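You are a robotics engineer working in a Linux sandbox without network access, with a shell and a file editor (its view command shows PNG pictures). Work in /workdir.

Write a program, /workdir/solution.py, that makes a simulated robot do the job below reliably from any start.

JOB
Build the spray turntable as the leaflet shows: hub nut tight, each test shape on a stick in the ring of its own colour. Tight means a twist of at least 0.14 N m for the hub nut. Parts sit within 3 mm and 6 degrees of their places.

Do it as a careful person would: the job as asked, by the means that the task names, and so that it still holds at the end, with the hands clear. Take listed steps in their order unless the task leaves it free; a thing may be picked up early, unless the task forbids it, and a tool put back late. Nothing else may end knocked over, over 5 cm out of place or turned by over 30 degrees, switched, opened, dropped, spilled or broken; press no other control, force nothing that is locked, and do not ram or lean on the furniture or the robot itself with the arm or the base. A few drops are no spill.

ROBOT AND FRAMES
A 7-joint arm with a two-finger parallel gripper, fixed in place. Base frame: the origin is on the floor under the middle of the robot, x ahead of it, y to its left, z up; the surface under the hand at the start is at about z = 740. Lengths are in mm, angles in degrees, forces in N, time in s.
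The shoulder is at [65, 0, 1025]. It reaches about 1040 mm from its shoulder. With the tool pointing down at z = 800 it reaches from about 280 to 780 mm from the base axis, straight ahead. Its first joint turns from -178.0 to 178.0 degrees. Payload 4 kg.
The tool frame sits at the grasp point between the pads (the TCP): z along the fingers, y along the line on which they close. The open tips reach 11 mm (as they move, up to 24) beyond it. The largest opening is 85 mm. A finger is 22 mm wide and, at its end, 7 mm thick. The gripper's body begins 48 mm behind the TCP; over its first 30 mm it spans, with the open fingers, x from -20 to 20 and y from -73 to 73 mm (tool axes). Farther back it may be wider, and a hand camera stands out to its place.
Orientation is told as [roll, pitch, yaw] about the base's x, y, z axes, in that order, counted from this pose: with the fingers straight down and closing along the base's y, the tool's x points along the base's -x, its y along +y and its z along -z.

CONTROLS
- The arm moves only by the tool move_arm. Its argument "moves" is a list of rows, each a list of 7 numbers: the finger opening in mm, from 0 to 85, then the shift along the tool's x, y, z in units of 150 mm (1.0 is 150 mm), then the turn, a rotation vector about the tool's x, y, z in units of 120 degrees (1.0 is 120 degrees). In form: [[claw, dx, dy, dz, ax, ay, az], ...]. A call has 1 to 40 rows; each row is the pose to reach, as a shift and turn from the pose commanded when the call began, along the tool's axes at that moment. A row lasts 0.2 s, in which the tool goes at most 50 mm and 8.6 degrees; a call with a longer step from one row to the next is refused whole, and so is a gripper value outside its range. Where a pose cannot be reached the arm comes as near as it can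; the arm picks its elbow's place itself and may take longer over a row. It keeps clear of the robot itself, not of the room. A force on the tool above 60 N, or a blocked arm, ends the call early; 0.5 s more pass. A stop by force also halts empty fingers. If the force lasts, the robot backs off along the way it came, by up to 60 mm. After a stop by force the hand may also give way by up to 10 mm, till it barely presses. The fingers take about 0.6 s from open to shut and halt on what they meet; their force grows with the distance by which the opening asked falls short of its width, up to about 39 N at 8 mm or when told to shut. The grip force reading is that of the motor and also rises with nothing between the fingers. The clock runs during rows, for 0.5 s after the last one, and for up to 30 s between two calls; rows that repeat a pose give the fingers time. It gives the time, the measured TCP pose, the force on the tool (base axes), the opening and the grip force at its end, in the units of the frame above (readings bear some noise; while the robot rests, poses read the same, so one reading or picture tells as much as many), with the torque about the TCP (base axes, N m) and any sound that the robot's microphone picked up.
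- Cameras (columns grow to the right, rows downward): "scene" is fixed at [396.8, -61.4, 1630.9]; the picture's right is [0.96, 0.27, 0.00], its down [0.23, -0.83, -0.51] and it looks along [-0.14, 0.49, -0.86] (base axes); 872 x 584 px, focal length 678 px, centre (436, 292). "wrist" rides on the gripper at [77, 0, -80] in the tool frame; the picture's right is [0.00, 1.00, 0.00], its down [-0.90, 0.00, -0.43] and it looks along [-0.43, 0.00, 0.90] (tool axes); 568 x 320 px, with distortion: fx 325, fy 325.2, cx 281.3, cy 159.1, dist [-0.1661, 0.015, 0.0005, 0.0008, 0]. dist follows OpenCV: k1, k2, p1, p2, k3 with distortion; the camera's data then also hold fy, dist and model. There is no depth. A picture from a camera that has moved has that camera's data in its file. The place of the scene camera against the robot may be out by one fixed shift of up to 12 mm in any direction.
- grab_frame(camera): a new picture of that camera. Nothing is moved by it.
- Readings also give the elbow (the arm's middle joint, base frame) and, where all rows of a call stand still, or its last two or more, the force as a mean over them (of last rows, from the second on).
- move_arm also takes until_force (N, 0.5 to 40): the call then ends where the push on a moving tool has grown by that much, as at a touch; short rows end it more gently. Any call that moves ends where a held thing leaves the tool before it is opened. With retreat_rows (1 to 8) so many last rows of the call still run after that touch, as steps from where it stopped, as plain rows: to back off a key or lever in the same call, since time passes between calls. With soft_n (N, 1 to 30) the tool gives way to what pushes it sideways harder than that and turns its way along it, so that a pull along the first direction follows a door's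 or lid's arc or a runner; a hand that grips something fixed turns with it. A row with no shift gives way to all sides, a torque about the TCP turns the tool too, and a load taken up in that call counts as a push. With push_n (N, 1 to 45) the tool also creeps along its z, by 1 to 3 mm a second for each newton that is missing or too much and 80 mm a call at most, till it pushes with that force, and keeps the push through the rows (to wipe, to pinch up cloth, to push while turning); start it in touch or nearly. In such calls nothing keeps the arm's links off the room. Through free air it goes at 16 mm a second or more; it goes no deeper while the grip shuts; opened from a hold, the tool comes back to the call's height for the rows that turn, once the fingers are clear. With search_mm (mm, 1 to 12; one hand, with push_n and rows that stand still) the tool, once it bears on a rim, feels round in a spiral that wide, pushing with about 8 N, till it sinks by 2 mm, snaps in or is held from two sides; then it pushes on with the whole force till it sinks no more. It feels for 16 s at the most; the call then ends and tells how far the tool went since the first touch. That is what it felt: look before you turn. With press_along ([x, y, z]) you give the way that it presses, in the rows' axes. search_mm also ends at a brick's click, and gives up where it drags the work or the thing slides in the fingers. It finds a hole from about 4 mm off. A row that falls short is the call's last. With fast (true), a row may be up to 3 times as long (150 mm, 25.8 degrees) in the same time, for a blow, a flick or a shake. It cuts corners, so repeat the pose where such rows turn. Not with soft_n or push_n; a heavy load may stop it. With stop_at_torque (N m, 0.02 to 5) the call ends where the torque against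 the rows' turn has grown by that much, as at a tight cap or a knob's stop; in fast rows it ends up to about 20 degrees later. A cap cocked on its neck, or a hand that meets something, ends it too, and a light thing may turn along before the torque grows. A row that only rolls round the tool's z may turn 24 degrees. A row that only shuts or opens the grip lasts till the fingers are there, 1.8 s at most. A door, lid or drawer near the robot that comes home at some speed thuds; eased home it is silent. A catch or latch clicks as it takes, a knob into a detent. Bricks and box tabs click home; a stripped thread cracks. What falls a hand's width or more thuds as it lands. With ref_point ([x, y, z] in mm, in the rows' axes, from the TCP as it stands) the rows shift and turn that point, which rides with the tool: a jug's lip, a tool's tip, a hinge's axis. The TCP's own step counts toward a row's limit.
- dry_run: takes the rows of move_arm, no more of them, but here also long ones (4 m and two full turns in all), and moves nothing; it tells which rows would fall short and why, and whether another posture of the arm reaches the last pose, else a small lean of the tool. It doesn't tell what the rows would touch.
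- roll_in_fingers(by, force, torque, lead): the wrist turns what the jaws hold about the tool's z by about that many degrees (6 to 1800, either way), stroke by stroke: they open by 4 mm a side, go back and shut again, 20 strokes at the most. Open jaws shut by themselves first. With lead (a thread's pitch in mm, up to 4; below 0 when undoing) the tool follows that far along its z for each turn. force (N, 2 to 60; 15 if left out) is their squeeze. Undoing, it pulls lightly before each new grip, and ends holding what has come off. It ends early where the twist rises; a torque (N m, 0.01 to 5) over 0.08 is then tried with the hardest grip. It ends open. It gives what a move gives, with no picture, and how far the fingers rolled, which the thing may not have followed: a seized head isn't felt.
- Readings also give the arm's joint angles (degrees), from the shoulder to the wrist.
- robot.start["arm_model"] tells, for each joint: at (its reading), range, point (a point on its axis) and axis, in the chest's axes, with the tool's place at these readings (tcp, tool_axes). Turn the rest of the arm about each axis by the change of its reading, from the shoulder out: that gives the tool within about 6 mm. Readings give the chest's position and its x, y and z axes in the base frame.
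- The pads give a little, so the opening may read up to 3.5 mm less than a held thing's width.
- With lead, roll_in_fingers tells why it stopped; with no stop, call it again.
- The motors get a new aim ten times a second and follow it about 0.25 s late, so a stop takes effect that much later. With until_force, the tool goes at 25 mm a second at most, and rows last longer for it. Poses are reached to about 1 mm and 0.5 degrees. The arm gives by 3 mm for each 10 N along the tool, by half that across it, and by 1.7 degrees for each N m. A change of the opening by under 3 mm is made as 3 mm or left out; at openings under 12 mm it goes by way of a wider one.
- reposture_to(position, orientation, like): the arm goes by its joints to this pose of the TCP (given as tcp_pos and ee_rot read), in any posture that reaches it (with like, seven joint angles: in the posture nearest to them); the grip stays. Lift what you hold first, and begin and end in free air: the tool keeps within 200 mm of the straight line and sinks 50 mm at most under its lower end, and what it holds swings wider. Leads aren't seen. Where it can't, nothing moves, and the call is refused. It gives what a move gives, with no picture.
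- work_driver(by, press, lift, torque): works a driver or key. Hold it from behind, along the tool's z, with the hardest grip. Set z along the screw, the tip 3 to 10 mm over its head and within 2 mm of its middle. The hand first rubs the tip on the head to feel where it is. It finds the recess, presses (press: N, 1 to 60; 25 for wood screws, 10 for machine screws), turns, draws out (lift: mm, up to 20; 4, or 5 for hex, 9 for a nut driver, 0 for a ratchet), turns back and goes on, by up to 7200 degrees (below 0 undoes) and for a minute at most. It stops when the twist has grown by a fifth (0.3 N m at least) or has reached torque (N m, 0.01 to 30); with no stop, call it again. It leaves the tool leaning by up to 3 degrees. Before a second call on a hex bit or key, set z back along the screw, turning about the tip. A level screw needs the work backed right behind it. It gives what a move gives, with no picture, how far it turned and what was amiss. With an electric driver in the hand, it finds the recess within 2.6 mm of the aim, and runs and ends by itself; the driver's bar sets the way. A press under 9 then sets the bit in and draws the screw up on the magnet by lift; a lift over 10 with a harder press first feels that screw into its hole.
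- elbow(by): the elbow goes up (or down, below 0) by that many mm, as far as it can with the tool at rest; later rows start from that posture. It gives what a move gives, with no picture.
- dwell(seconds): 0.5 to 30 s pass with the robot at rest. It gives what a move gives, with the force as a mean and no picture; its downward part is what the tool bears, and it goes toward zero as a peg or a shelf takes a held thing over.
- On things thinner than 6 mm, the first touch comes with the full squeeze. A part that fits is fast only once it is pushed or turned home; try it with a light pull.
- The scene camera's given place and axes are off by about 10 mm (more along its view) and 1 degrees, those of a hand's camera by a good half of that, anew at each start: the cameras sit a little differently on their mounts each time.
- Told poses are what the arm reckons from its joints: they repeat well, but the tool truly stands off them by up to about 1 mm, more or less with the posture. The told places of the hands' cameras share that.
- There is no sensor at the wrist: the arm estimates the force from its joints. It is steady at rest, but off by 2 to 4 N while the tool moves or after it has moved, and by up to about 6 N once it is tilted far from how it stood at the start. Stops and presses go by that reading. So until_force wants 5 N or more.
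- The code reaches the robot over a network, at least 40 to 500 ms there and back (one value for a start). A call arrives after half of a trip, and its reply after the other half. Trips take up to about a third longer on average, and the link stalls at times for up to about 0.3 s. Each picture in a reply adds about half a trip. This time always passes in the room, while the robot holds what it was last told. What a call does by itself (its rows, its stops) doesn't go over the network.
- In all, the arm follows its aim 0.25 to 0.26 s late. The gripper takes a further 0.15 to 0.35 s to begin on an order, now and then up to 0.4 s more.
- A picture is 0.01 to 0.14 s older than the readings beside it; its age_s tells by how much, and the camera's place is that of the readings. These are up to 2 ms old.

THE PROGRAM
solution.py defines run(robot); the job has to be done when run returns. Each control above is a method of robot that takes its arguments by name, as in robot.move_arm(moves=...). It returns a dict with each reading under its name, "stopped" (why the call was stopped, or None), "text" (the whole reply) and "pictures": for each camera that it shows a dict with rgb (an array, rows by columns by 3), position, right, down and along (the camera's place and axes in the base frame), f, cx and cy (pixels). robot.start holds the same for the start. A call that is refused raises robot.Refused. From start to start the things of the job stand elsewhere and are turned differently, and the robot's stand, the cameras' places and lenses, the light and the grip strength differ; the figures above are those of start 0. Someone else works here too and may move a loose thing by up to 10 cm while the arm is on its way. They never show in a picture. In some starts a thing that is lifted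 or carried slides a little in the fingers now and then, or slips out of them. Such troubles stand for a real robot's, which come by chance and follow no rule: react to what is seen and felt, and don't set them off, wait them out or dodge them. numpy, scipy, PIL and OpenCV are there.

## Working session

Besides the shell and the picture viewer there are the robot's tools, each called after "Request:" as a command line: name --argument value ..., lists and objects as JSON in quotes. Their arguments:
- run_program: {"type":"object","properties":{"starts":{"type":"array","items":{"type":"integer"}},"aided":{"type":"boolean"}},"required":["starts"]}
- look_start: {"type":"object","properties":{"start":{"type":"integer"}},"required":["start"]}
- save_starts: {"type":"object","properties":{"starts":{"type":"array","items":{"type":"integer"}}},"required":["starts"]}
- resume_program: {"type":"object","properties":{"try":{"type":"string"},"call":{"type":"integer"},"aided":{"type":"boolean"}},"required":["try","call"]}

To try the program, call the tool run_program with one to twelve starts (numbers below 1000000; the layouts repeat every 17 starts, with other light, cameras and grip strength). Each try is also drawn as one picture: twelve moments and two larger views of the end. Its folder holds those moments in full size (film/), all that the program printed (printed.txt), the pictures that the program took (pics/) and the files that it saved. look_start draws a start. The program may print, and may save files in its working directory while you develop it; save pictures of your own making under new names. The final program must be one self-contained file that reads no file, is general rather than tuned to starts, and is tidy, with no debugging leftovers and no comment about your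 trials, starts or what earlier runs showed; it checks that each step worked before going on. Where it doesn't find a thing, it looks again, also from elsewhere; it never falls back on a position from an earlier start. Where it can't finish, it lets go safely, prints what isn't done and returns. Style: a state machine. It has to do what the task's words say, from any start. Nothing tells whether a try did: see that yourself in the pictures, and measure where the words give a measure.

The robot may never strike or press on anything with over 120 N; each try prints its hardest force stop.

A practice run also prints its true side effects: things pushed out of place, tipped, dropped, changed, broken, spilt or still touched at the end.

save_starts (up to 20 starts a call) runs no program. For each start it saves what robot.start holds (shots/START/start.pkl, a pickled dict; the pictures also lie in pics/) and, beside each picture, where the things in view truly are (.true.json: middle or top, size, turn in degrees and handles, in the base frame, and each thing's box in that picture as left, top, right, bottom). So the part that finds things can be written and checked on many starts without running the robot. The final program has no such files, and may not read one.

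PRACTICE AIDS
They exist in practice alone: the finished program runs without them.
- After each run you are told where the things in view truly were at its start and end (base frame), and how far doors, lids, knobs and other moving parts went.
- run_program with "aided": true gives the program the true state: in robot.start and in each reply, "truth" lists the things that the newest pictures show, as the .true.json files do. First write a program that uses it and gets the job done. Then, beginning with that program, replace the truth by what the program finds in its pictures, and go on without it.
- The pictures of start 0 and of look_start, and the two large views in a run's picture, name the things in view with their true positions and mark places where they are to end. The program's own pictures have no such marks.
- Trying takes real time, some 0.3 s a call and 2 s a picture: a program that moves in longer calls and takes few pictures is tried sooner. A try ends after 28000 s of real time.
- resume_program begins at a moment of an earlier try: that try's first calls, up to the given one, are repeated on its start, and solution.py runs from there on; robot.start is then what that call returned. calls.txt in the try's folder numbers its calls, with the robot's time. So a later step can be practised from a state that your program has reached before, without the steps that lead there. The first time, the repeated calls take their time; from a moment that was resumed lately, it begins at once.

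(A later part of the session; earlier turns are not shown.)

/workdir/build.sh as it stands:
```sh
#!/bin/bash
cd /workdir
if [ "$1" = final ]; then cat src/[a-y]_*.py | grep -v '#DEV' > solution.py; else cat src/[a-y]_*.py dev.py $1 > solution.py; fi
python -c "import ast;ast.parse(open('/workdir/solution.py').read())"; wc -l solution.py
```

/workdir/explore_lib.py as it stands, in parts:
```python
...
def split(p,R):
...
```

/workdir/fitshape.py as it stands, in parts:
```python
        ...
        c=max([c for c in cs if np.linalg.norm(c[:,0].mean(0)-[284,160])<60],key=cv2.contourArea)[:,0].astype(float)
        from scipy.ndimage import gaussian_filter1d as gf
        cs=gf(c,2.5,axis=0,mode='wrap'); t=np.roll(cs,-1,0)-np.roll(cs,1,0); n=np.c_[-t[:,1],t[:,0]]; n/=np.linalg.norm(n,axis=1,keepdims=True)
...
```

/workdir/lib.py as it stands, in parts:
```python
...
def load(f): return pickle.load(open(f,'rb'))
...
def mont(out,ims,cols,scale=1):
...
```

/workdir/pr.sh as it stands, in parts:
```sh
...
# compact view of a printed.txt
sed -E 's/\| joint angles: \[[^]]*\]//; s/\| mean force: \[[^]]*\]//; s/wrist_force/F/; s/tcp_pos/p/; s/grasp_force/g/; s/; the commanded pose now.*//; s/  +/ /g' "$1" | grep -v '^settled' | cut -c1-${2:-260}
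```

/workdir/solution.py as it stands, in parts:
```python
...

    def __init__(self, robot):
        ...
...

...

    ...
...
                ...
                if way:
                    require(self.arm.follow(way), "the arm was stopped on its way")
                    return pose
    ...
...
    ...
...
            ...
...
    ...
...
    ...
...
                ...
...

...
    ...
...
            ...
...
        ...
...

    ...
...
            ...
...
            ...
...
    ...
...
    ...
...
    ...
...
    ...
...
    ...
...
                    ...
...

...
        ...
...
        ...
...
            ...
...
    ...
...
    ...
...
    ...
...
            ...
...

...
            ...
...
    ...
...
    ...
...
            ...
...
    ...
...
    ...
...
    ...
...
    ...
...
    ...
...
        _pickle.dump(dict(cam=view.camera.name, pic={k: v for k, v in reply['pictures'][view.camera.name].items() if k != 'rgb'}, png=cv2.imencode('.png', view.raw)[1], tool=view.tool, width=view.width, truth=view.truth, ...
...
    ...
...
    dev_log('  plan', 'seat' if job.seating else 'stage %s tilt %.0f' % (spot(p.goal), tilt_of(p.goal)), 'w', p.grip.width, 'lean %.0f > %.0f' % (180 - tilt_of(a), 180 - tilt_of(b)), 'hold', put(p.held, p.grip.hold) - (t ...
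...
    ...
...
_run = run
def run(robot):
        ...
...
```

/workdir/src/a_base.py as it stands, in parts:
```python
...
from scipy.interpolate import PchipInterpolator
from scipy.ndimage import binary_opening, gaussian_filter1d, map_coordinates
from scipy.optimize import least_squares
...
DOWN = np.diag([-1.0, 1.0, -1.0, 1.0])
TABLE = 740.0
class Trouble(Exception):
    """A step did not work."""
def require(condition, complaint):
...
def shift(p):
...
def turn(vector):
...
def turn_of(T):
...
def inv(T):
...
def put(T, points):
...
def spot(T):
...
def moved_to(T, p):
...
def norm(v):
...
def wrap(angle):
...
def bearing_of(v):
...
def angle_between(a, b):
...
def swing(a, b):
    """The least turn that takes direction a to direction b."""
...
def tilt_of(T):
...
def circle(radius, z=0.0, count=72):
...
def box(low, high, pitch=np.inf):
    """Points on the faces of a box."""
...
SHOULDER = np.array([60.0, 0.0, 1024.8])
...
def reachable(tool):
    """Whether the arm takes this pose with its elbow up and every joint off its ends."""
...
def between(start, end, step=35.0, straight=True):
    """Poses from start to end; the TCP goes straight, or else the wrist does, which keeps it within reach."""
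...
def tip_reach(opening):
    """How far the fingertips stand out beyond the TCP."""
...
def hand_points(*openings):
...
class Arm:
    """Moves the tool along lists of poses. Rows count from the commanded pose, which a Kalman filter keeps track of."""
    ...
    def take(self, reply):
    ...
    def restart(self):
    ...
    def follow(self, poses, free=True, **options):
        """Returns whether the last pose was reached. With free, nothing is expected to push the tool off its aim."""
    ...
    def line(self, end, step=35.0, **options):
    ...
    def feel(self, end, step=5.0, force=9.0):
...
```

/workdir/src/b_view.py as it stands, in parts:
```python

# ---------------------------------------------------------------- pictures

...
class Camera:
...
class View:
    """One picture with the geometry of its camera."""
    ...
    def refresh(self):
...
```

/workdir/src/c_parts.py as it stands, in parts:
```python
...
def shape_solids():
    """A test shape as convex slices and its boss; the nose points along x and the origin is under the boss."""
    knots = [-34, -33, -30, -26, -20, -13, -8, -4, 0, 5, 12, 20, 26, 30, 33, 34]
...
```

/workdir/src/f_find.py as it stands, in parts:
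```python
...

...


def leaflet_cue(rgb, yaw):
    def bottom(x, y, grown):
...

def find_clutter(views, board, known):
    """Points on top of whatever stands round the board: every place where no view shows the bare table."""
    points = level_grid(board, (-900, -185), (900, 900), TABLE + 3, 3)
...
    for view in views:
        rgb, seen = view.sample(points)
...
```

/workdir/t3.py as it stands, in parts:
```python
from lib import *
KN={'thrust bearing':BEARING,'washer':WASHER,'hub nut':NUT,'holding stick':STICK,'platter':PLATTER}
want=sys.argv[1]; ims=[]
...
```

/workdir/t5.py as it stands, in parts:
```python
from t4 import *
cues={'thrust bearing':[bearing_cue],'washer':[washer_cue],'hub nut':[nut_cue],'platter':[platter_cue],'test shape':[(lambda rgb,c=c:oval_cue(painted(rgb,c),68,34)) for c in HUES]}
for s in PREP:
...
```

View /workdir/v/a.png

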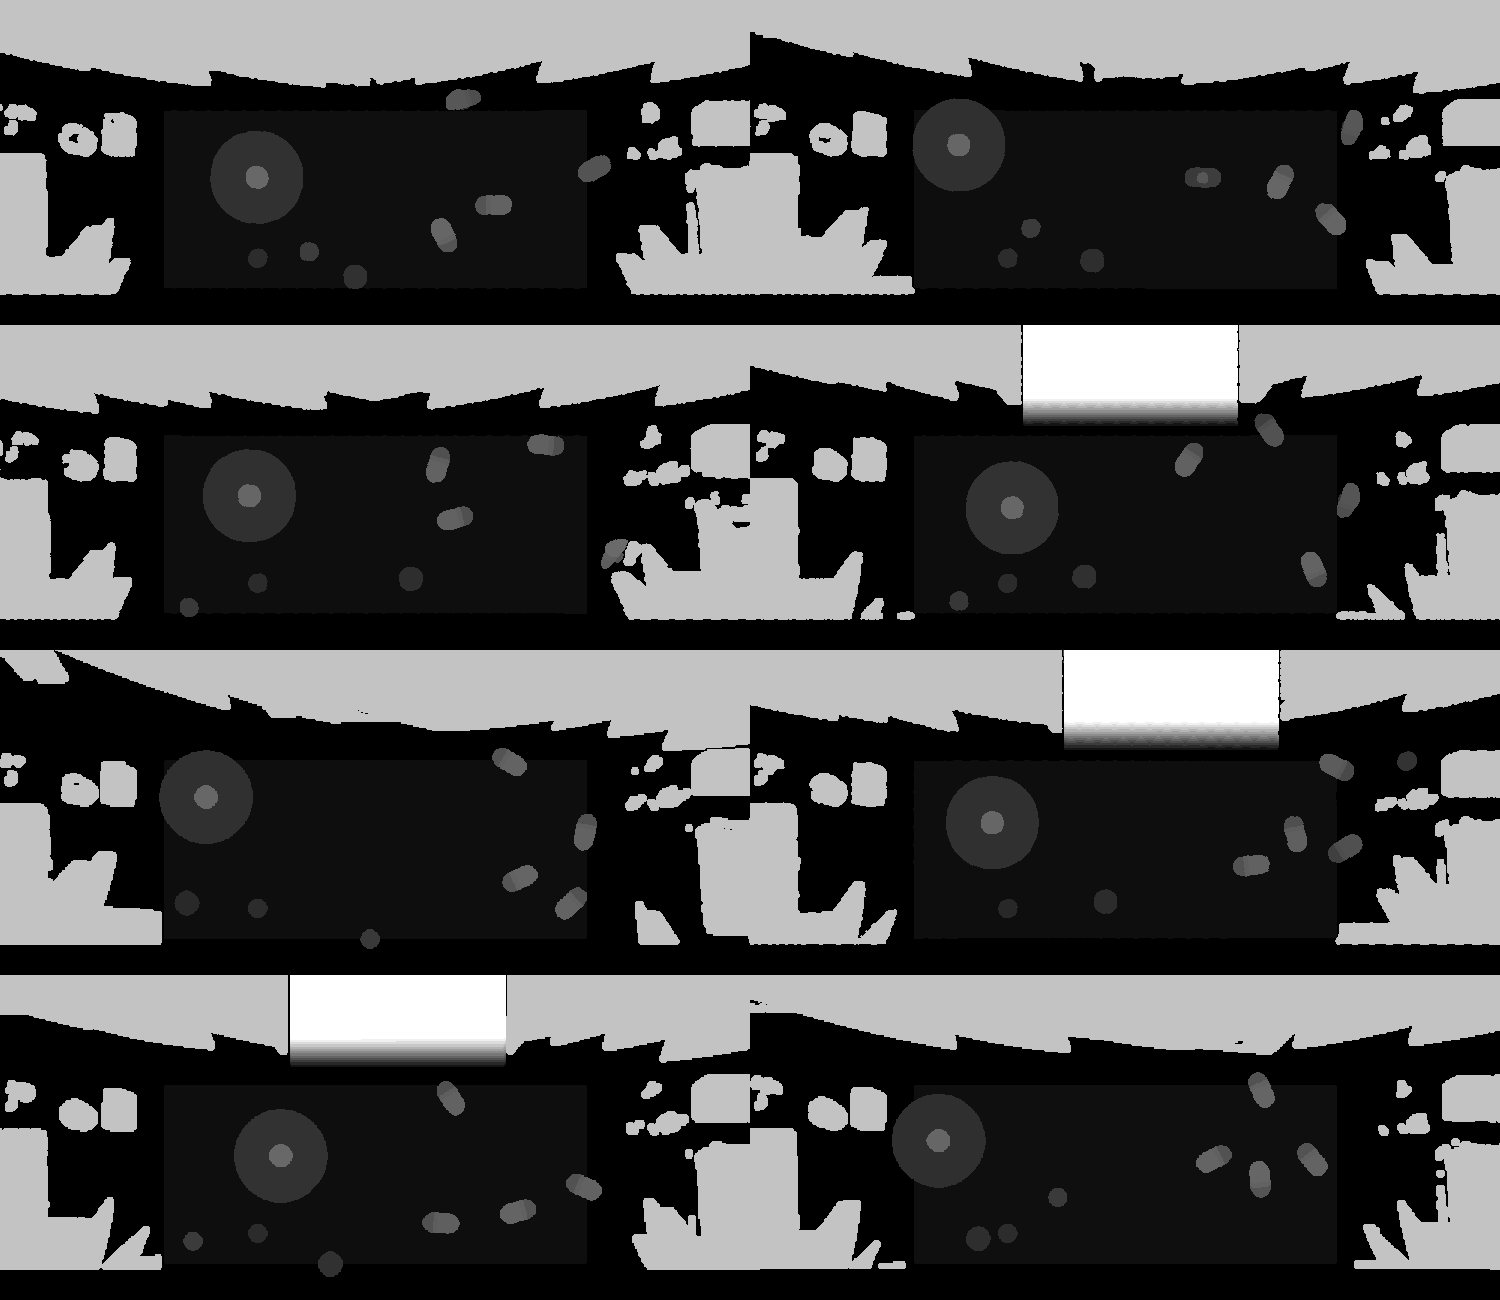

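```bash
cd /workdir; python - <<'EOF'
s=open('src/f_find.py').read()
a=s.index('def find_clutter')
s=s[:a]+'''def find_clutter(views, board, known):
    """Points on top of whatever stands round the board: every place where no view shows the bare table."""
    points = level_grid(board, (-900, -185), (900, 900), TABLE + 3, 3)
    bare = Relief(spot(board), known, margin=14).under(points.reshape(-1, 3)).reshape(points.shape[:2]) > TABLE
    for view in views:
        rgb, seen = view.sample(points)
        bare |= binary_opening(seen & (vividness(rgb) < 0.22) & (np.abs(rgb.mean(-1) - 125) < 55), np.ones((4, 4)))
    return points[binary_opening(~bare, np.ones((3, 3)))] + 75 * Z
'''
s=s.replace('''def leaflet_cue''','''def find_part(kind, views, level):
    """The pose of a part that lies on a level somewhere in the views, or None."""
    found = [(0.72, None)]
    for place in sightings(kind.cue, views, level + 12, 3):
        near = views_on(views, spot(place))
        T = best_fit(kind, near, resting_poses(kind, place, level), (8, 8, 8, 10, 10, 10))
        found.append((agreement(kind, near, T) - 0.15 / len(near), T))
    return max(found, key=lambda f: f[0])[1]


def leaflet_cue''')
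open('src/f_find.py','w').write(s)
s=open('src/a_base.py').read()
s=s.replace('import gaussian_filter1d','import binary_opening, gaussian_filter1d')
open('src/a_base.py','w').write(s)
EOF
cat > src/g_cell.py <<'EOF'


# ---------------------------------------------------------------- the workplace

@dataclass(eq=False)
class Part:
    name: str
    kind: Kind
    colour: str = None
    pose: np.ndarray = None
    done: bool = False
    tries: int = 0

    def solids(self):
        return [] if self.pose is None else [put(self.pose, solid) for solid in self.kind.solids]

    def middle(self):
        return put(self.pose, self.kind.middle)


SEAT_HEIGHTS = {BEARING: 17.0, PLATTER: 29.0, WASHER: 66.5, NUT: 70.0}
STICK_HEIGHT, SHAPE_ON_STICK = 29.5, 66.5


class Workplace:
    """What is known of the things on the table, and the arm's ways of looking and moving among them."""

    def __init__(self, robot):
        self.robot, self.arm = robot, Arm(robot)
        self.scene, self.wrist = Camera("scene"), Camera("wrist")
        self.foot = Part("foot", FOOT)
        self.bearing, self.platter = Part("thrust bearing", BEARING), Part("platter", PLATTER)
        self.washer, self.nut = Part("washer", WASHER), Part("hub nut", NUT)
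        self.sticks = {colour: Part(f"stick for the {colour} ring", STICK, colour) for colour in RINGS}
        self.shapes = {colour: Part(f"{colour} shape", SHAPES[colour], colour) for colour in RINGS}
        self.parts = [self.bearing, self.platter, self.washer, self.nut, *self.sticks.values(), *self.shapes.values()]
        self.board = self.leaflet = self.clutter = None
        self.load = self.held = None

    def seat(self, part):
        """Where a part belongs, given where its carrier stands now."""
        base = shift(spot(self.foot.pose))
        if part.kind in SEAT_HEIGHTS:
            return base @ shift(SEAT_HEIGHTS[part.kind] * Z)
        ring = put(self.platter.pose, RINGS[part.colour])
        hole = shift((*ring[:2], base[2, 3] + STICK_HEIGHT))
        if part.kind is STICK:
            return hole
        return hole @ shift(SHAPE_ON_STICK * Z) @ turn((bearing_of(ring - spot(self.platter.pose)) + 90) * Z)

    def is_at(self, part, pose, distance, angle):
        off = angle_between(part.pose[:3, 2], pose[:3, 2]) if part.kind.round else norm(turn_of(inv(pose) @ part.pose))
        return norm(part.middle() - put(pose, part.kind.middle)) < distance and off < angle

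    def fixed_solids(self):
        leaflet = leaflet_solids(self.board @ shift((0, 185, -6)), 340) if self.leaflet is None else leaflet_solids(self.leaflet, 215)
        return [put(self.board, solid) for solid in BOARD.solids + FIXTURES] + leaflet

    def relief(self, margin, without=None, plus=()):
        solids = self.fixed_solids() + list(plus)
        if self.clutter is None:
            return Relief(spot(self.board), solids + [box((-2000, -2000, TABLE), (2000, 2000, TABLE + 88))], margin=margin)
        solids += [put(self.foot.pose, solid) for solid in FOOT.solids + SPINDLE]
        solids += [solid for part in self.parts if part not in (without, self.load) for solid in part.solids()]
        return Relief(spot(self.board), solids, self.clutter, margin)

    def moving_points(self):
        hand = hand_points(self.arm.width)
        return hand if self.load is None else np.vstack([hand, put(self.held, self.load.kind.bulk)])

    def go(self, choices, clearance=0.0):
        """Moves to the first of the poses that has a safe way to it, and returns it; None if there is none."""
        points, tight, wide = self.moving_points(), self.relief(3), self.relief(12)
        for pose in choices:
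            if reachable(pose) and (not clearance or wide.gap(put(pose, points)) > clearance):
                way = route(self.arm.aim, pose, points, tight, wide)
                if way:
                    require(self.arm.follow(way, stop_force=True), "the arm was stopped on its way")
                    return pose
        return None

    def snap(self, camera=None):
        camera = camera or self.wrist
        reply = self.robot.grab_frame(camera=camera.name)
        view = View(camera, reply["pictures"][camera.name], self.arm.tool, self.arm.width)
        dev_view(view, reply)  #DEV
        return view

    def look_down(self, u, v, distance=390):
        """A view from high above a place on the board, or none if the arm cannot get there."""
        target, yaw = put(self.board, np.array([u, v, 0.0])), bearing_of(self.board[:2, 1]) - 180
        poses = [view_pose(target, heading(bearing_of(target - SHOULDER), -lean), distance, yaw) for lean in range(0, 49, 6)]
        return [] if self.go(poses, 20) is None else [self.snap()]

    def look_round(self, target, distance=190, count=3):
        """Close views of a place, from directions as different as the arm's reach allows."""
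        yaw = bearing_of(target - SHOULDER) - 180
        poses = [view_pose(target, heading(azimuth, lean), distance + more, yaw + turned) for more, azimuth, lean, turned
                 in product((0, 50), range(0, 360, 30), (20, 38), (0, 45, -45, 90, -90))]
        views = []

        def cost(tool):
            way = spot(tool @ WRIST_CAMERA) - target
            novelty = min([55] + [angle_between(way, spot(view.pose) - target) for view in views])
            return 0.5 * strain(tool) + 0.4 * norm(way) + 0.03 * norm(turn_of(inv(self.arm.aim) @ tool)) - novelty

        while len(views) < count and self.go(sorted(poses, key=cost), 12) is not None:
            views.append(self.snap())
        require(len(views) > 1, "the camera cannot get near")
        return views

    def mask(self, views, part, level=None):
        """Hides the other parts that may stand in front of this one."""
        level = part.middle()[2] - 5 if level is None else level
        solids = [solid for other in self.parts if other is not part and other.pose is not None
                  and (other.middle()[2] > level or other is self.load) for solid in other.solids()]
        for view in views:
            view.hide(solids)

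    def measure(self, part, views, starts=(), freedom=(6, 6, 6, 10, 10, 10), least=0.5):
        """Updates a part's pose if every view shows it near where it was, and tells whether they do."""
        self.mask(views, part)
        pose = best_fit(part.kind, views, [part.pose, *starts], freedom)
        scores = [agreement(part.kind, [view], pose) for view in views]
        dev_measure(self, part, views, pose, scores)  #DEV
        if min(scores) < least:
            return False
        part.pose = pose
        return True

    def free_spot(self, part):
        """A clear place on the board where the hand can work easily."""
        places = level_grid(self.board, 40 - BOARD_HALF, BOARD_HALF - 40, BOARD_TOP, 10).reshape(-1, 3)
        places = places[np.argsort(np.abs(norm((places - SHOULDER)[:, :2]) - 470) + 0.3 * norm(places - spot(self.foot.pose)))]
        for room in (50, 30, 12):
            clear = self.relief(part.kind.radius + room, part).under(places) < BOARD_TOP + 2
            if clear.any():
                return places[clear][0]
        raise Trouble("there is no room on the board")
EOF
cat > src/h_job.py <<'EOF'


# ---------------------------------------------------------------- the job

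class Job(Workplace):
    """The state machine. Each state is a method that returns the next state; Trouble leads to recover."""
    MOST_TRIES = 9
    SURVEY = [(u, 80) for u in (-390, -130, 130, 390)] + [(u, -90) for u in (390, 130, -130, -390)]

    def __init__(self, robot):
        super().__init__(robot)
        self.part = self.plan = self.views = self.first_sight = None
        self.seating = self.nut_tight = False
        self.surveys = self.troubles = 0

    def run(self):
        state = self.orient
        while state:
            dev_state(self, state)  #DEV
            try:
                state = state()
            except (Trouble, self.robot.Refused) as trouble:
                print(f"{self.part.name if self.part else 'Start'}: {trouble}")
                dev_log('TROUBLE', trouble)  #DEV
                self.troubles += 1
                state = None if state == self.finish else self.recover if self.troubles < 30 else self.finish
        missing = [part.name for part in self.parts if not part.done]
        print("Not done: " + ", ".join(missing) if missing else "The turntable is built.")

    # ---- finding things

    def orient(self):
        """Finds the board and calibrates the wrist camera on the foot."""
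        self.board = find_board(self.snap(self.scene))
        if self.board is None:
            self.arm.follow(between(self.arm.aim, turn(25 * Z) @ raised(self.arm.aim, 1060), straight=False))
            raise Trouble("the board is not in sight")
        views = self.look_down(0, 0, 400)
        board = find_board(views[0]) if views else None
        require(board is not None, "the wrist camera does not see the foot")
        self.board = board
        learn_colours(views[0], board)
        target, out = spot(board) + 8 * Z, bearing_of(spot(board) - SHOULDER)
        for azimuth, lean, distance in ((0, 25, 300), (80, 25, 230), (80, -10, 280), (0, -25, 240), (-80, -10, 280), (-80, 25, 230)):
            poses = [view_pose(target, heading(out + azimuth, lean - less), distance, out + azimuth - 180) for less in (0, 10, 20)]
            if self.go(poses, 10) is not None:
                views.append(self.snap())
        survey = [view for place in self.SURVEY for view in self.look_down(*place)]
        for view in views + survey:
            view.refresh()
        self.foot.pose = calibrate(views + views_on(survey, target, 6), shift(spot(board)))
        for view in views + survey:
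            view.refresh()
        require(agreement(FOOT, views, self.foot.pose) > 0.7, "the views of the foot do not agree")
        self.board = fit(BOARD, survey, moved_to(board, spot(self.foot.pose)) @ shift(-10 * Y), (10, 10, 0, 0, 0, 4), (25, 15, 8, 4, 3))
        cue = partial(leaflet_cue, yaw=bearing_of(self.board[:2, 0]))
        self.leaflet = next(iter(sightings(cue, views_on(survey, put(self.board, 210 * Y), 3), TABLE, 1, 0.4)), None)
        self.take_stock(survey + views[:1])
        return self.choose

    def take_stock(self, views):
        """Looks for every part that is not yet in its place, and for what else stands about."""
        loose = [part for part in [self.platter] + self.parts if not part.done]
        holes = [self.board @ hole for hole in RACK_HOLES]
        for part in loose:
            part.pose = None
        for part in dict.fromkeys(loose):
            self.mask(views, part, TABLE)
            while part.kind is STICK and part.pose is None and holes:
                near = views_on(views, spot(holes[0]) + 40 * Z)
                pose = fit(STICK, near, holes.pop(0), (2, 2, 0, 2, 2, 0), (3, 2))
                part.pose = pose if agreement(STICK, near, pose) > 0.55 else None
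            if part.pose is None:
                part.pose = find_part(part.kind, views, BOARD_TOP)
        for view in views:
            view.hide([])
        self.clutter = find_clutter(views, self.board, self.fixed_solids() + [s for part in self.parts for s in part.solids()])
        dev_stock(self, views)  #DEV

    def search(self):
        """Looks over the table again, each time from other places."""
        spread, forward = ((1, 0), (1.35, 45), (0.8, -55))[self.surveys % 3]
        self.surveys += 1
        self.take_stock([view for u, v in self.SURVEY for view in self.look_down(spread * u, v + forward)])
        return self.choose

    def choose(self):
        """Takes up the first step of the leaflet that is not done."""
        self.part = next((part for part in self.parts if not part.done), None)
        if self.part is None or self.part.tries >= self.MOST_TRIES:
            return self.finish
        self.part.tries += 1
        return self.search if self.part.pose is None else self.examine

    def examine(self):
        """Measures the part from close by, and for a shape the stick that is to carry it."""
        part, kind = self.part, self.part.kind
        if not kind.round and not self.on_carrier(part):
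            stick = self.sticks[part.colour]
            if not self.measure(stick, self.look_round(stick.middle() + 15 * Z), freedom=(3, 3, 0.3, 4, 4, 0)):
                stick.done = False
                return self.search
        self.views = self.look_round(part.middle(), 260 if kind is PLATTER else 190)
        place = shift(part.middle()) @ turn(bearing_of(part.pose[:2, 0]) * Z)
        others = [] if kind.round else resting_poses(kind, place, put(part.pose, kind.points)[:, 2].min())
        return self.plan_step if self.measure(part, self.views, others) else self.search

    def on_carrier(self, part):
        return self.is_at(part, self.seat(part), 22, 25)

    # ---- moving a part

    def plan_step(self):
        """Plans to seat the part or, if no grasp allows that, to stand it on the board in a better pose first."""
        part, kind = self.part, self.part.kind
        yaws = [turn(yaw * Z) for yaw in range(0, 360, 15)]
        own = part.solids()[:1] if kind is PLATTER else []
        reliefs = [self.relief(margin, part, own) for margin in (8, 3)]
        there = self.relief(3, part)

        def options():
            yield True, [self.seat(part) @ yaw for yaw in (yaws if kind.round else yaws[:1])]
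            place = self.free_spot(part)
            for roll in (0, 53) if not kind.round and tilt_of(part.pose) > 80 else (0,):
                yield False, [rested(kind, yaw @ turn(side * roll * X), place, BOARD_TOP) for yaw in yaws for side in {1, 1 - 2 * bool(roll)}]

        for self.seating, goals in options():
            for here in reliefs:
                self.plan = plan_move(kind, part.pose, goals, self.seating, here, there)
                if self.plan:
                    dev_plan(self)  #DEV
                    return self.pick
        raise Trouble("no grasp reaches it")

    def pick(self):
        part, grip, arm = self.part, self.plan.grip, self.arm
        arm.grip(grip.width + PLAY)
        require(self.go([backed(part.pose @ inv(self.plan.held))]) is not None, "there is no way to it")
        if not self.measure(part, self.views + [self.snap()], freedom=(2, 2, 2, 3, 3, 3), least=0.4):
            return self.search
        left = arm.feel(part.pose @ inv(self.plan.held), force=12)
        require(left < 2, "the fingers met something")
        width = arm.grip(max(0, grip.width - 12))
        require(-4 < width - grip.width < 2, "the fingers did not get hold of it")
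        self.load, self.held = part, self.centred(inv(arm.tool) @ part.pose)
        self.first_sight = self.sight_in_hand(self.held)
        if self.seating and not part.kind.round and self.on_carrier(part):
            return self.straighten
        require(arm.line(shift(25 * Z) @ arm.aim, 12), "it could not be lifted")
        return self.carry

    def centred(self, held):
        """The pose in the hand once the pads have squared and centred the part."""
        across = self.plan.held[1, :3]
        hold = put(held, self.plan.grip.hold)
        return shift(hold * (1, 0, 1)) @ swing(held[:3, :3] @ across, Y) @ shift(-hold) @ held

    def sight_in_hand(self, held):
        """The pose in the hand as the wrist camera shows it, or None."""
        view, kind = self.snap(), self.load.kind
        spin = 3 * (kind is PLATTER)
        pose = fit(kind, [view], view.tool @ held, (4, 0.3, 4, 0.5, 8, 0.5 + spin), (12, 8, 5, 3, 2, 2), view.tool[:3, :3])
        dev_hand(self, view, pose, held)  #DEV
        return inv(view.tool) @ pose if agreement(kind, [view], pose) > 0.4 else None

    def carry(self):
        """Takes the part to just above its goal, and sees whether it has moved in the fingers."""
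        part, arm = self.part, self.arm
        above = shift(((part.kind.entry if self.seating else 0) + 12) * Z) @ self.plan.goal
        require(self.go([above @ inv(self.held)]) is not None, "there is no way to its place")
        require(abs(arm.width - self.plan.grip.width) < 4, "it has left the fingers")
        self.sight_in_hand(self.held)
        return self.insert if self.seating else self.set_down

    def set_down(self):
        self.arm.feel(self.plan.goal @ inv(self.held), 3)
        self.let_go()
        return self.choose

    def insert(self):
        """Lowers the part over or into its carrier; where it meets a rim, it feels round for the hole."""
        part, arm, goal = self.part, self.arm, self.plan.goal
        if part.kind is NUT:
            goal = shift(6 * Z) @ goal
        if not part.kind.round:
            pin = put(self.sticks[part.colour].pose, 78 * Z)
            goal = shift((pin - spot(goal)) * (1, 1, 0)) @ goal
        end = goal @ inv(self.held)
        arm.line(shift((arm.aim[2, 3] - end[2, 3]) * Z) @ end)
        for offset in np.vstack([0 * Z, circle(1.0, count=6), circle(2.0, count=10)]):
            if offset.any():
                arm.follow([shift(4 * Z) @ arm.aim, shift(offset + (arm.aim[2, 3] + 4 - end[2, 3]) * Z) @ end], free=False)
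            left = arm.feel(shift(offset) @ end, 3)
            dev_log('  insert', offset, 'left %.1f' % left, arm.reply['wrist_force'], spot(arm.tool) - spot(shift(offset) @ end))  #DEV
            if left < 2.2:
                return self.tighten if part.kind is NUT else self.turn_platter if part.kind is STICK else self.release
        raise Trouble("it does not go in")

    def tighten(self):
        arm, top = self.arm, self.arm.tool[2, 3]
        self.load, stops = None, 0
        for _ in range(8):
            reply = self.robot.roll_in_fingers(by=1800 if stops == 0 else 120, force=20, torque=0.28, lead=1.25)
            arm.take(reply)
            dev_log('  roll', reply['stopped'], reply.get('fingers rolled'), 'sunk %.1f' % (top - arm.tool[2, 3]))  #DEV
            stops = stops + 1 if "torque" in (reply["stopped"] or "") else 0
            if stops == 2:
                break
        arm.restart()
        arm.opening = arm.width
        self.nut_tight = stops == 2
        self.nut.pose = self.seat(self.nut)
        arm.line(backed(arm.aim))
        return self.inspect

    def wanted_yaw(self):
        """The platter's turn as in the leaflet, or the nearest one at which the hand can serve every ring."""
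        for extra in sorted(range(-45, 46, 3), key=abs):
            yaw = bearing_of(self.board[:2, 0]) + extra
            rings = [put(shift(spot(self.foot.pose)) @ turn(yaw * Z), ring + 137 * Z) for ring in RINGS.values()]
            if all(reachable(shift(p) @ turn((bearing_of(p - SHOULDER) - 180) * Z) @ DOWN) for p in rings):
                return yaw
        return bearing_of(self.platter.pose[:2, 0])

    def turn_platter(self):
        """With the first stick as a crank, turns the platter to where it is wanted."""
        arm, axis = self.arm, shift(spot(self.foot.pose))
        angle = wrap(self.wanted_yaw() - bearing_of(self.platter.pose[:2, 0]))
        if abs(angle) > 3 and not any(stick.done for stick in self.sticks.values()):
            stick = spot(arm.aim @ self.held)
            turns = [axis @ turn(a * Z) @ inv(axis) for a in np.linspace(0, angle, int(abs(angle) / 6) + 2)]
            poses = [shift(put(T, stick) - stick + 1.5 * Z) @ arm.aim for T in turns]
            if all(reachable(T) for T in poses):
                require(arm.follow(poses + [shift(-1.5 * Z) @ poses[-1]], free=False), "the platter does not turn")
                self.platter.pose = turns[-1] @ self.platter.pose
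        return self.release

    def straighten(self):
        """Brings a shape that leans or is turned on its stick into its proper pose."""
        end = self.plan.goal @ inv(self.held)
        self.arm.follow([T for T in between(self.arm.aim, shift(Z) @ end, 2)] + [end], free=False)
        return self.release

    def let_go(self):
        """Opens in two steps, so as not to jolt the part, and draws the hand back."""
        arm = self.arm
        self.load.pose, self.load = arm.tool @ self.held, None
        width = arm.width
        arm.grip(width + 4.5)
        arm.grip(min(width + PLAY + 2, 85))
        arm.line(backed(arm.aim, 10), 5)
        arm.line(backed(arm.aim, STANDOFF - 10))

    def release(self):
        self.let_go()
        return self.inspect

    # ---- checking

    def inspect(self):
        """Measures the part just seated and its carrier; after a shape, all the shapes."""
        part = self.part
        self.arm.grip(85)
        top = put(self.foot.pose, (20 if part is self.bearing else 60 if part.kind.round else 90) * Z)
        views = self.look_round(top, 220 if part is self.bearing else 250)
        if part is self.bearing:
            self.measure(self.foot, views, freedom=(5, 5, 0, 0, 0, 0))
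        elif part is not self.platter:
            self.measure(self.platter, views, freedom=(3, 3, 1, 1, 1, 8), least=0.3)
        for other in [part] + [shape for shape in self.shapes.values() if shape.done]:
            seen = self.measure(other, views, least=0.35)
            other.done = seen and self.is_at(other, self.seat(other), 2.8, 5) and (other is not self.nut or self.nut_tight)
            dev_log('  seat', other.name, other.done, other.middle() - put(self.seat(other), other.kind.middle), turn_of(inv(self.seat(other)) @ other.pose))  #DEV
        return self.choose

    def recover(self):
        """Frees the hand: what it holds is put back where it came from."""
        arm = self.arm
        arm.restart()
        if self.foot.pose is None or self.clutter is None:
            return self.orient
        load, self.load = self.load, None
        if load and abs(arm.width - self.plan.grip.width) < 4:
            self.load = load
            arm.line(shift(20 * Z) @ arm.aim)
            end = load.pose @ inv(self.held)
            if self.go([shift(25 * Z) @ end]) is not None:
                arm.feel(end, 3)
            self.let_go()
            return self.choose
        arm.grip(min(arm.width + PLAY, 85))
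        arm.line(backed(arm.aim, 25))
        return self.search

    def finish(self):
        """Leaves the hand open and well above the work."""
        if self.board is not None:
            self.go([raised(self.arm.aim, z) for z in (1020, 980, 940)])
        self.arm.grip(85)
        return None


def run(robot):
    Job(robot).run()
EOF
sed -i 's/self.arm.follow(way, stop_force=True)/self.arm.follow(way)/' src/g_cell.py
cat > dev.py <<'EOF'


import pickle as _pickle, time as _time, traceback as _tb
np.set_printoptions(precision=1, suppress=True, linewidth=200)
_D = dict(truth=[], n=0, views=[], t0=_time.time())
_NAMES = {'thrust bearing': 'thrust bearing', 'platter': 'platter', 'washer': 'washer', 'hub nut': 'hub nut', 'foot': 'turntable foot'}
def dev_log(*a):
    with open('log.txt', 'a') as f: print(*a, file=f)
def dev_state(job, state):
    dev_log('[%.0f] %s %s  (view %d)' % (job.arm.reply['t'], state.__name__.upper(), job.part.name if job.part else '', _D['n']))
    _D['job'] = job
def dev_view(view, reply):
    view.index = _D['n']; _D['n'] += 1; view.truth = reply.get('truth')
    with open('views.pkl', 'ab') as f:
        _pickle.dump(dict(cam=view.camera.name, pic={k: v for k, v in reply['pictures'][view.camera.name].items() if k != 'rgb'}, png=cv2.imencode('.png', view.raw)[1], tool=view.tool, width=view.width, truth=view.truth, error=view.camera.error, gains=view.camera.gains), f)
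def _truth(part, view, pose):
    if not view.truth: return ''
    name = _NAMES.get(part.name, 'holding stick' if part.kind is STICK else 'test shape'); c = put(pose, part.kind.middle)
    ts = [t for t in view.truth if t['name'] == name]
    if not ts: return 'no truth'
    t = min(ts, key=lambda t: norm(np.array(t['centre']) - c))
    return 'err %s tilt %s yaw %s' % (c - t['centre'], t['tilt'], t['yaw'])
def dev_measure(job, part, views, pose, scores):
    dev_log('  measure', part.name, put(pose, part.kind.middle), 'tilt %.1f yaw %.1f' % (tilt_of(pose), bearing_of(pose[:2, 0])), ' '.join('%.2f' % s for s in scores), _truth(part, views[-1], pose))
    with open('fits.pkl', 'ab') as f: _pickle.dump(('measure', part.name, [v.index for v in views], pose), f)
def dev_hand(job, view, pose, held):
    kind = job.load.kind; seen = inv(view.tool) @ pose
    dev_log('  hand', put(seen, kind.middle) - put(held, kind.middle), turn_of(seen @ inv(held)), 'ag %.2f w %.1f' % (agreement(kind, [view], pose), view.width), _truth(job.load, view, view.tool @ held))
    with open('fits.pkl', 'ab') as f: _pickle.dump(('hand', job.load.name, [view.index], pose), f)
def dev_plan(job):
    p = job.plan; a, b = job.part.pose @ inv(p.held), p.goal @ inv(p.held)
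    dev_log('  plan', 'seat' if job.seating else 'stage %s tilt %.0f' % (spot(p.goal), tilt_of(p.goal)), 'w', p.grip.width, 'lean %.0f > %.0f' % (180 - tilt_of(a), 180 - tilt_of(b)), 'hold', put(p.held, p.grip.hold) - (tip_reach(p.grip.width) - 8) * Z)
def dev_stock(job, views):
    dev_log('  stock', 'cam', job.wrist.error, 'foot', spot(job.foot.pose), 'leaflet', None if job.leaflet is None else spot(inv(job.board) @ job.leaflet), 'missing', [p.name for p in job.parts if p.pose is None])
    G = level_grid(job.board, (-750, -250), (750, 400), 0, 2)
    cv2.imwrite('relief.png', np.uint8(np.clip((job.relief(3).under(G.reshape(-1, 3)).reshape(G.shape[:2]) - 740) * 2.5, 0, 255))[::-1])
_run = run
def run(robot):
    try:
        _run(robot)
    except Exception:
        dev_log(_tb.format_exc()); print(_tb.format_exc()[-600:])
    dev_log('real %.0f s' % (_time.time() - _D['t0']))
EOF
./build.sh; rm -rf runs/00[2-6]_* runs/015_* runs/017_*; du -sh runs; df -h . | tail -1
```

```text
1381 solution.py
280M	runs
/dev/vda        252G  1.8G   80G   3% /
```

Request:
run_program --starts '[0]' --aided true

```text
start 0: the program ran to its end; ended at 938 s after 337 calls; force stops 0; side effects: none; picture: runs/018_start0/film.png
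truly, at the start (base frame, mm): thrust bearing middle [72.0, 580.0, 752.0], turned 160.0 degrees; platter middle [20.0, 799.0, 764.0], turned -157.0 degrees; washer middle [-39.0, 576.0, 755.0], turned -45.0 degrees; holding stick middle [407.0, 425.0, 785.0], turned -45.0 degrees; test shape middle [521.0, 214.0, 763.0], turned -15.0 degrees; holding stick middle [446.0, 386.0, 785.0], turned -45.0 degrees; test shape middle [410.0, 225.0, 763.0], turned 50.0 degrees; holding stick middle [485.0, 347.0, 785.0], turned -45.0 degrees; test shape middle [438.0, 175.0, 763.0], turned -139.0 degrees; holding stick middle [524.0, 308.0, 785.0], turned -45.0 degrees; test shape middle [453.0, 467.0, 763.0], turned -67.0 degrees; hub nut middle [117.0, 655.0, 754.0], turned -51.0 degrees; turntable foot middle [218.0, 501.0, 786.0], turned -45.0 degrees; turntable board middle [211.0, 494.0, 750.0], turned -45.0 degrees
truly, at the end (base frame, mm): platter middle [218.0, 500.0, 793.0], turned -179.0 degrees; washer middle [-34.0, 579.0, 755.0], turned -52.0 degrees; holding stick middle [407.0, 425.0, 785.0], turned -45.0 degrees; test shape middle [521.0, 214.0, 763.0], turned -15.0 degrees; holding stick middle [446.0, 386.0, 785.0], turned -45.0 degrees; test shape middle [410.0, 225.0, 763.0], turned 50.0 degrees; holding stick middle [485.0, 347.0, 785.0], turned -45.0 degrees; test shape middle [438.0, 175.0, 763.0], turned -139.0 degrees; holding stick middle [524.0, 308.0, 785.0], turned -45.0 degrees; test shape middle [453.0, 467.0, 763.0], turned -67.0 degrees; hub nut middle [117.0, 655.0, 754.0], turned -51.0 degrees; pad box middle [-58.0, 939.0, 754.0], turned 43.0 degrees
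truly, parts that move: brown carton right top flap turns from 90 (shut) to 0 (open) degrees: -0 at the start, -0 to -0 on the way, -0 at the end; brown carton right wall turns from 90 (shut) to 0 (open) degrees: 2 at the start, 2 to 2 on the way, 2 at the end
washer: the fingers did not get hold of it
washer: the fingers did not get hold of it
washer: the fingers did not get hold of it
washer: the fingers did not get hold of it
washer: the fingers did not get hold of it
washer: the fingers did not get hold of it
Not done: washer, hub nut, stick for the green ring, stick for the blue ring, stick for the red ring, stick for the yellow ring, green shape, blue shape, red shape, yellow shape
```

```bash
cd /workdir; wc -l src/*; head -60 runs/018_start0/log.txt | cut -c1-200; tail -1 runs/018_start0/log.txt
```

```text
  244 src/a_base.py
  156 src/b_view.py
  140 src/c_parts.py
  126 src/d_fit.py
  133 src/e_world.py
   96 src/f_find.py
  139 src/g_cell.py
  304 src/h_job.py
 1338 total
[0] ORIENT   (view 0)
  stock cam [ 1.5 -3.9  0.1 -0.4  0.5 -0.1] foot [217.9 501.1 745.9] leaflet None missing ['stick for the green ring', 'stick for the blue ring', 'stick for the red ring', 'stick for the yellow ring']
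[60] CHOOSE   (view 15)
[60] EXAMINE thrust bearing  (view 15)
  measure thrust bearing [ 72.2 580.5 752.4] tilt 1.2 yaw -0.1 0.80 0.93 0.89 err [0.2 0.5 0.4] tilt 0 yaw 160.0
[108] PLAN_STEP thrust bearing  (view 18)
  plan seat w 41.6 lean 1 > 0 hold [-0.  0. -0.]
[108] PICK thrust bearing  (view 18)
  measure thrust bearing [ 72.1 580.5 752.3] tilt 0.5 yaw 0.0 0.81 0.87 0.88 0.90 err [0.1 0.5 0.3] tilt 0 yaw 160.0
  hand [ 0.1 -0.2 -0.4] [-0.2 -0.8 -0. ] ag 0.99 w 38.8 err [-0.3  0.5  0.3] tilt 0 yaw 157.0
[123] CARRY thrust bearing  (view 20)
  hand [ 0.5 -0.2 -0.7] [-0.3 -0.5 -0. ] ag 0.99 w 38.8 err [-0.3  0.1 -0.2] tilt 0 yaw 143.0
[126] INSERT thrust bearing  (view 21)
  insert [0. 0. 0.] left 0.0 [1.1, -0.2, 1.7] [-0.2  0.2  1.1]
[134] RELEASE thrust bearing  (view 21)
[141] INSPECT thrust bearing  (view 21)
  measure foot [218.1 501.2 750.9] tilt 0.0 yaw 0.0 0.96 0.95 0.94 err [  0.1   0.2 -35.1] tilt 0 yaw -45.0
  measure thrust bearing [218.2 501.  768. ] tilt 5.0 yaw -15.1 0.89 0.86 0.87 err [0.2 1.  0. ] tilt 5 yaw 142.0
  seat thrust bearing False [ 0.1 -0.2 -0.9] [  0.3  -5.  -15. ]
[159] CHOOSE thrust bearing  (view 24)
[159] EXAMINE thrust bearing  (view 24)
  measure thrust bearing [218.1 500.8 768. ] tilt 5.3 yaw -15.5 0.83 0.86 0.87 err [ 0.1  0.8 -0. ] tilt 5 yaw 142.0
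[173] PLAN_STEP thrust bearing  (view 27)
  plan seat w 41.6 lean 5 > 0 hold [-0.  -0.3  3. ]
[173] PICK thrust bearing  (view 27)
  measure thrust bearing [218.1 500.7 768. ] tilt 5.3 yaw -15.6 0.82 0.86 0.88 0.87 err [0.1 0.7 0. ] tilt 5 yaw 142.0
  hand [ 0.8 -0.2 -1.1] [0.2 0.4 0. ] ag 0.82 w 38.8 err [-0.3  0.8  0. ] tilt 5 yaw 142.0
[186] CARRY thrust bearing  (view 29)
  hand [ 0.4 -0.2 -0.6] [0.3 0.1 0. ] ag 0.98 w 38.8 err [-0.   0.7  0.7] tilt 1 yaw 142.0
[188] INSERT thrust bearing  (view 30)
  insert [0. 0. 0.] left 0.0 [0.3, -0.7, 3.3] [ 0.  -0.   0.9]
[197] RELEASE thrust bearing  (view 30)
[204] INSPECT thrust bearing  (view 30)
  measure foot [217.9 501.  750.9] tilt 0.0 yaw 0.0 0.99 0.94 0.95 err [ -0.1   1.  -35.1] tilt 0 yaw -45.0
  measure thrust bearing [218.  501.2 767.9] tilt 5.0 yaw -15.3 0.89 0.87 0.86 err [ 0.   0.2 -0.1] tilt 5 yaw 142.0
  seat thrust bearing True [ 0.1  0.2 -1. ] [  0.7  -4.9 -15.2]
[222] CHOOSE thrust bearing  (view 33)
[222] EXAMINE platter  (view 33)
  measure platter [ 19.7 799.4 764.7] tilt 0.1 yaw -156.6 0.99 0.97 0.98 err [-0.3  0.4  0.7] tilt 0 yaw -157.0
[236] PLAN_STEP platter  (view 36)
  plan seat w 39.5 lean 15 > 15 hold [-0.5 -0.   1.7]
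[236] PICK platter  (view 36)
  measure platter [ 19.7 799.4 764.6] tilt 0.1 yaw -156.6 0.98 0.97 0.98 0.95 err [-0.3  0.4  0.6] tilt 0 yaw -157.0
  hand [-0.2 -0.2  0.1] [-0.1  0.1  0. ] ag 0.93 w 38.4 err [-0.4  0.3  0.6] tilt 0 yaw -156.0
[249] CARRY platter  (view 38)
  hand [-0.2 -0.2  0.1] [-0.1  0.2 -0.4] ag 0.93 w 38.4 err [-0.4  0.7  0.3] tilt 0 yaw -179.0
[254] INSERT platter  (view 39)
  insert [0. 0. 0.] left 0.0 [0.4, 0.2, -0.1] [0.  0.3 1.1]
[261] RELEASE platter  (view 39)
[268] INSPECT platter  (view 39)
  measure platter [217.9 501.  793.3] tilt 2.2 yaw -179.2 0.96 0.98 0.98 err [-0.1  1.   0.3] tilt 2 yaw -179.0
  seat platter True [0.  0.  0.5] [   3.4    0.1 -179.1]
[287] CHOOSE platter  (view 42)
[287] EXAMINE washer  (view 42)
  measure washer [-38.9 576.8 755.5] tilt 1.3 yaw 0.1 0.90 0.96 0.90 err [0.1 0.8 0.5] tilt 0 yaw -45.0
[301] PLAN_STEP washer  (view 45)
  plan seat w 31 lean 1 > 0 hold [ 0.  -0.   1.8]
[301] PICK washer  (view 45)
  measure washer [-38.9 576.8 755.5] tilt 1.1 yaw 0.1 0.90 0.96 0.92 0.94 err [0.1 0.8 0.5] tilt 0 yaw -45.0
TROUBLE the fingers did not get hold of it
real 832 s
```

```bash
cd /workdir; cat >> lib.py <<'EOF'
def stream(f):
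    out=[]
    with open(f,'rb') as h:
        while True:
            try: out.append(pickle.load(h))
            except EOFError: return out
def runviews(run,idx=None):
    R=stream(f'/workdir/runs/{run}/views.pkl'); cam=Camera('wrist',R[-1]['error'],R[-1]['gains']); V={}
    for i,r in enumerate(R):
        if idx is None or i in idx:
            V[i]=View(cam if r['cam']=='wrist' else Camera('scene'),dict(r['pic'],rgb=cv2.imdecode(r['png'],1)),r['tool'],r['width']); V[i].truth=r['truth']
    return V
KINDS={'foot':FOOT,'thrust bearing':BEARING,'platter':PLATTER,'washer':WASHER,'hub nut':NUT,**{f'{c} shape':SHAPES[c] for c in RINGS},**{f'stick for the {c} ring':STICK for c in RINGS}}
EOF
cat > sv.py <<'EOF'
"""sv.py run i j k.. : shows views with the outlines fitted in them"""
from lib import *
import os
run=sys.argv[1]; idx=[]
for a in sys.argv[2:]:
    idx+=list(range(int(a.split('-')[0]),int(a.split('-')[-1])+1))
V=runviews(run,idx); F=stream(f'runs/{run}/fits.pkl') if os.path.exists(f'runs/{run}/fits.pkl') else []; ims=[]
for i in idx:
    v=V[i]; im=np.clip(v.rgb,0,255).astype(np.uint8).copy()
    for what,name,ii,T in F:
        if i in ii:
            for ch,pts,px,n in outline(v,T,KINDS[name],5):
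                for p in np.int32(np.round(px)): cv2.circle(im,tuple(p),1,(255,0,255),-1)
    cv2.putText(im,str(i),(5,22),0,0.7,(255,255,0),2); ims.append(im)
mont('v/a.png',ims,min(len(ims),2 if len(ims)<5 else 3),1 if len(ims)<5 else 0.75)
EOF
python sv.py 018_start0 1-14
```

```text
(no output)
```

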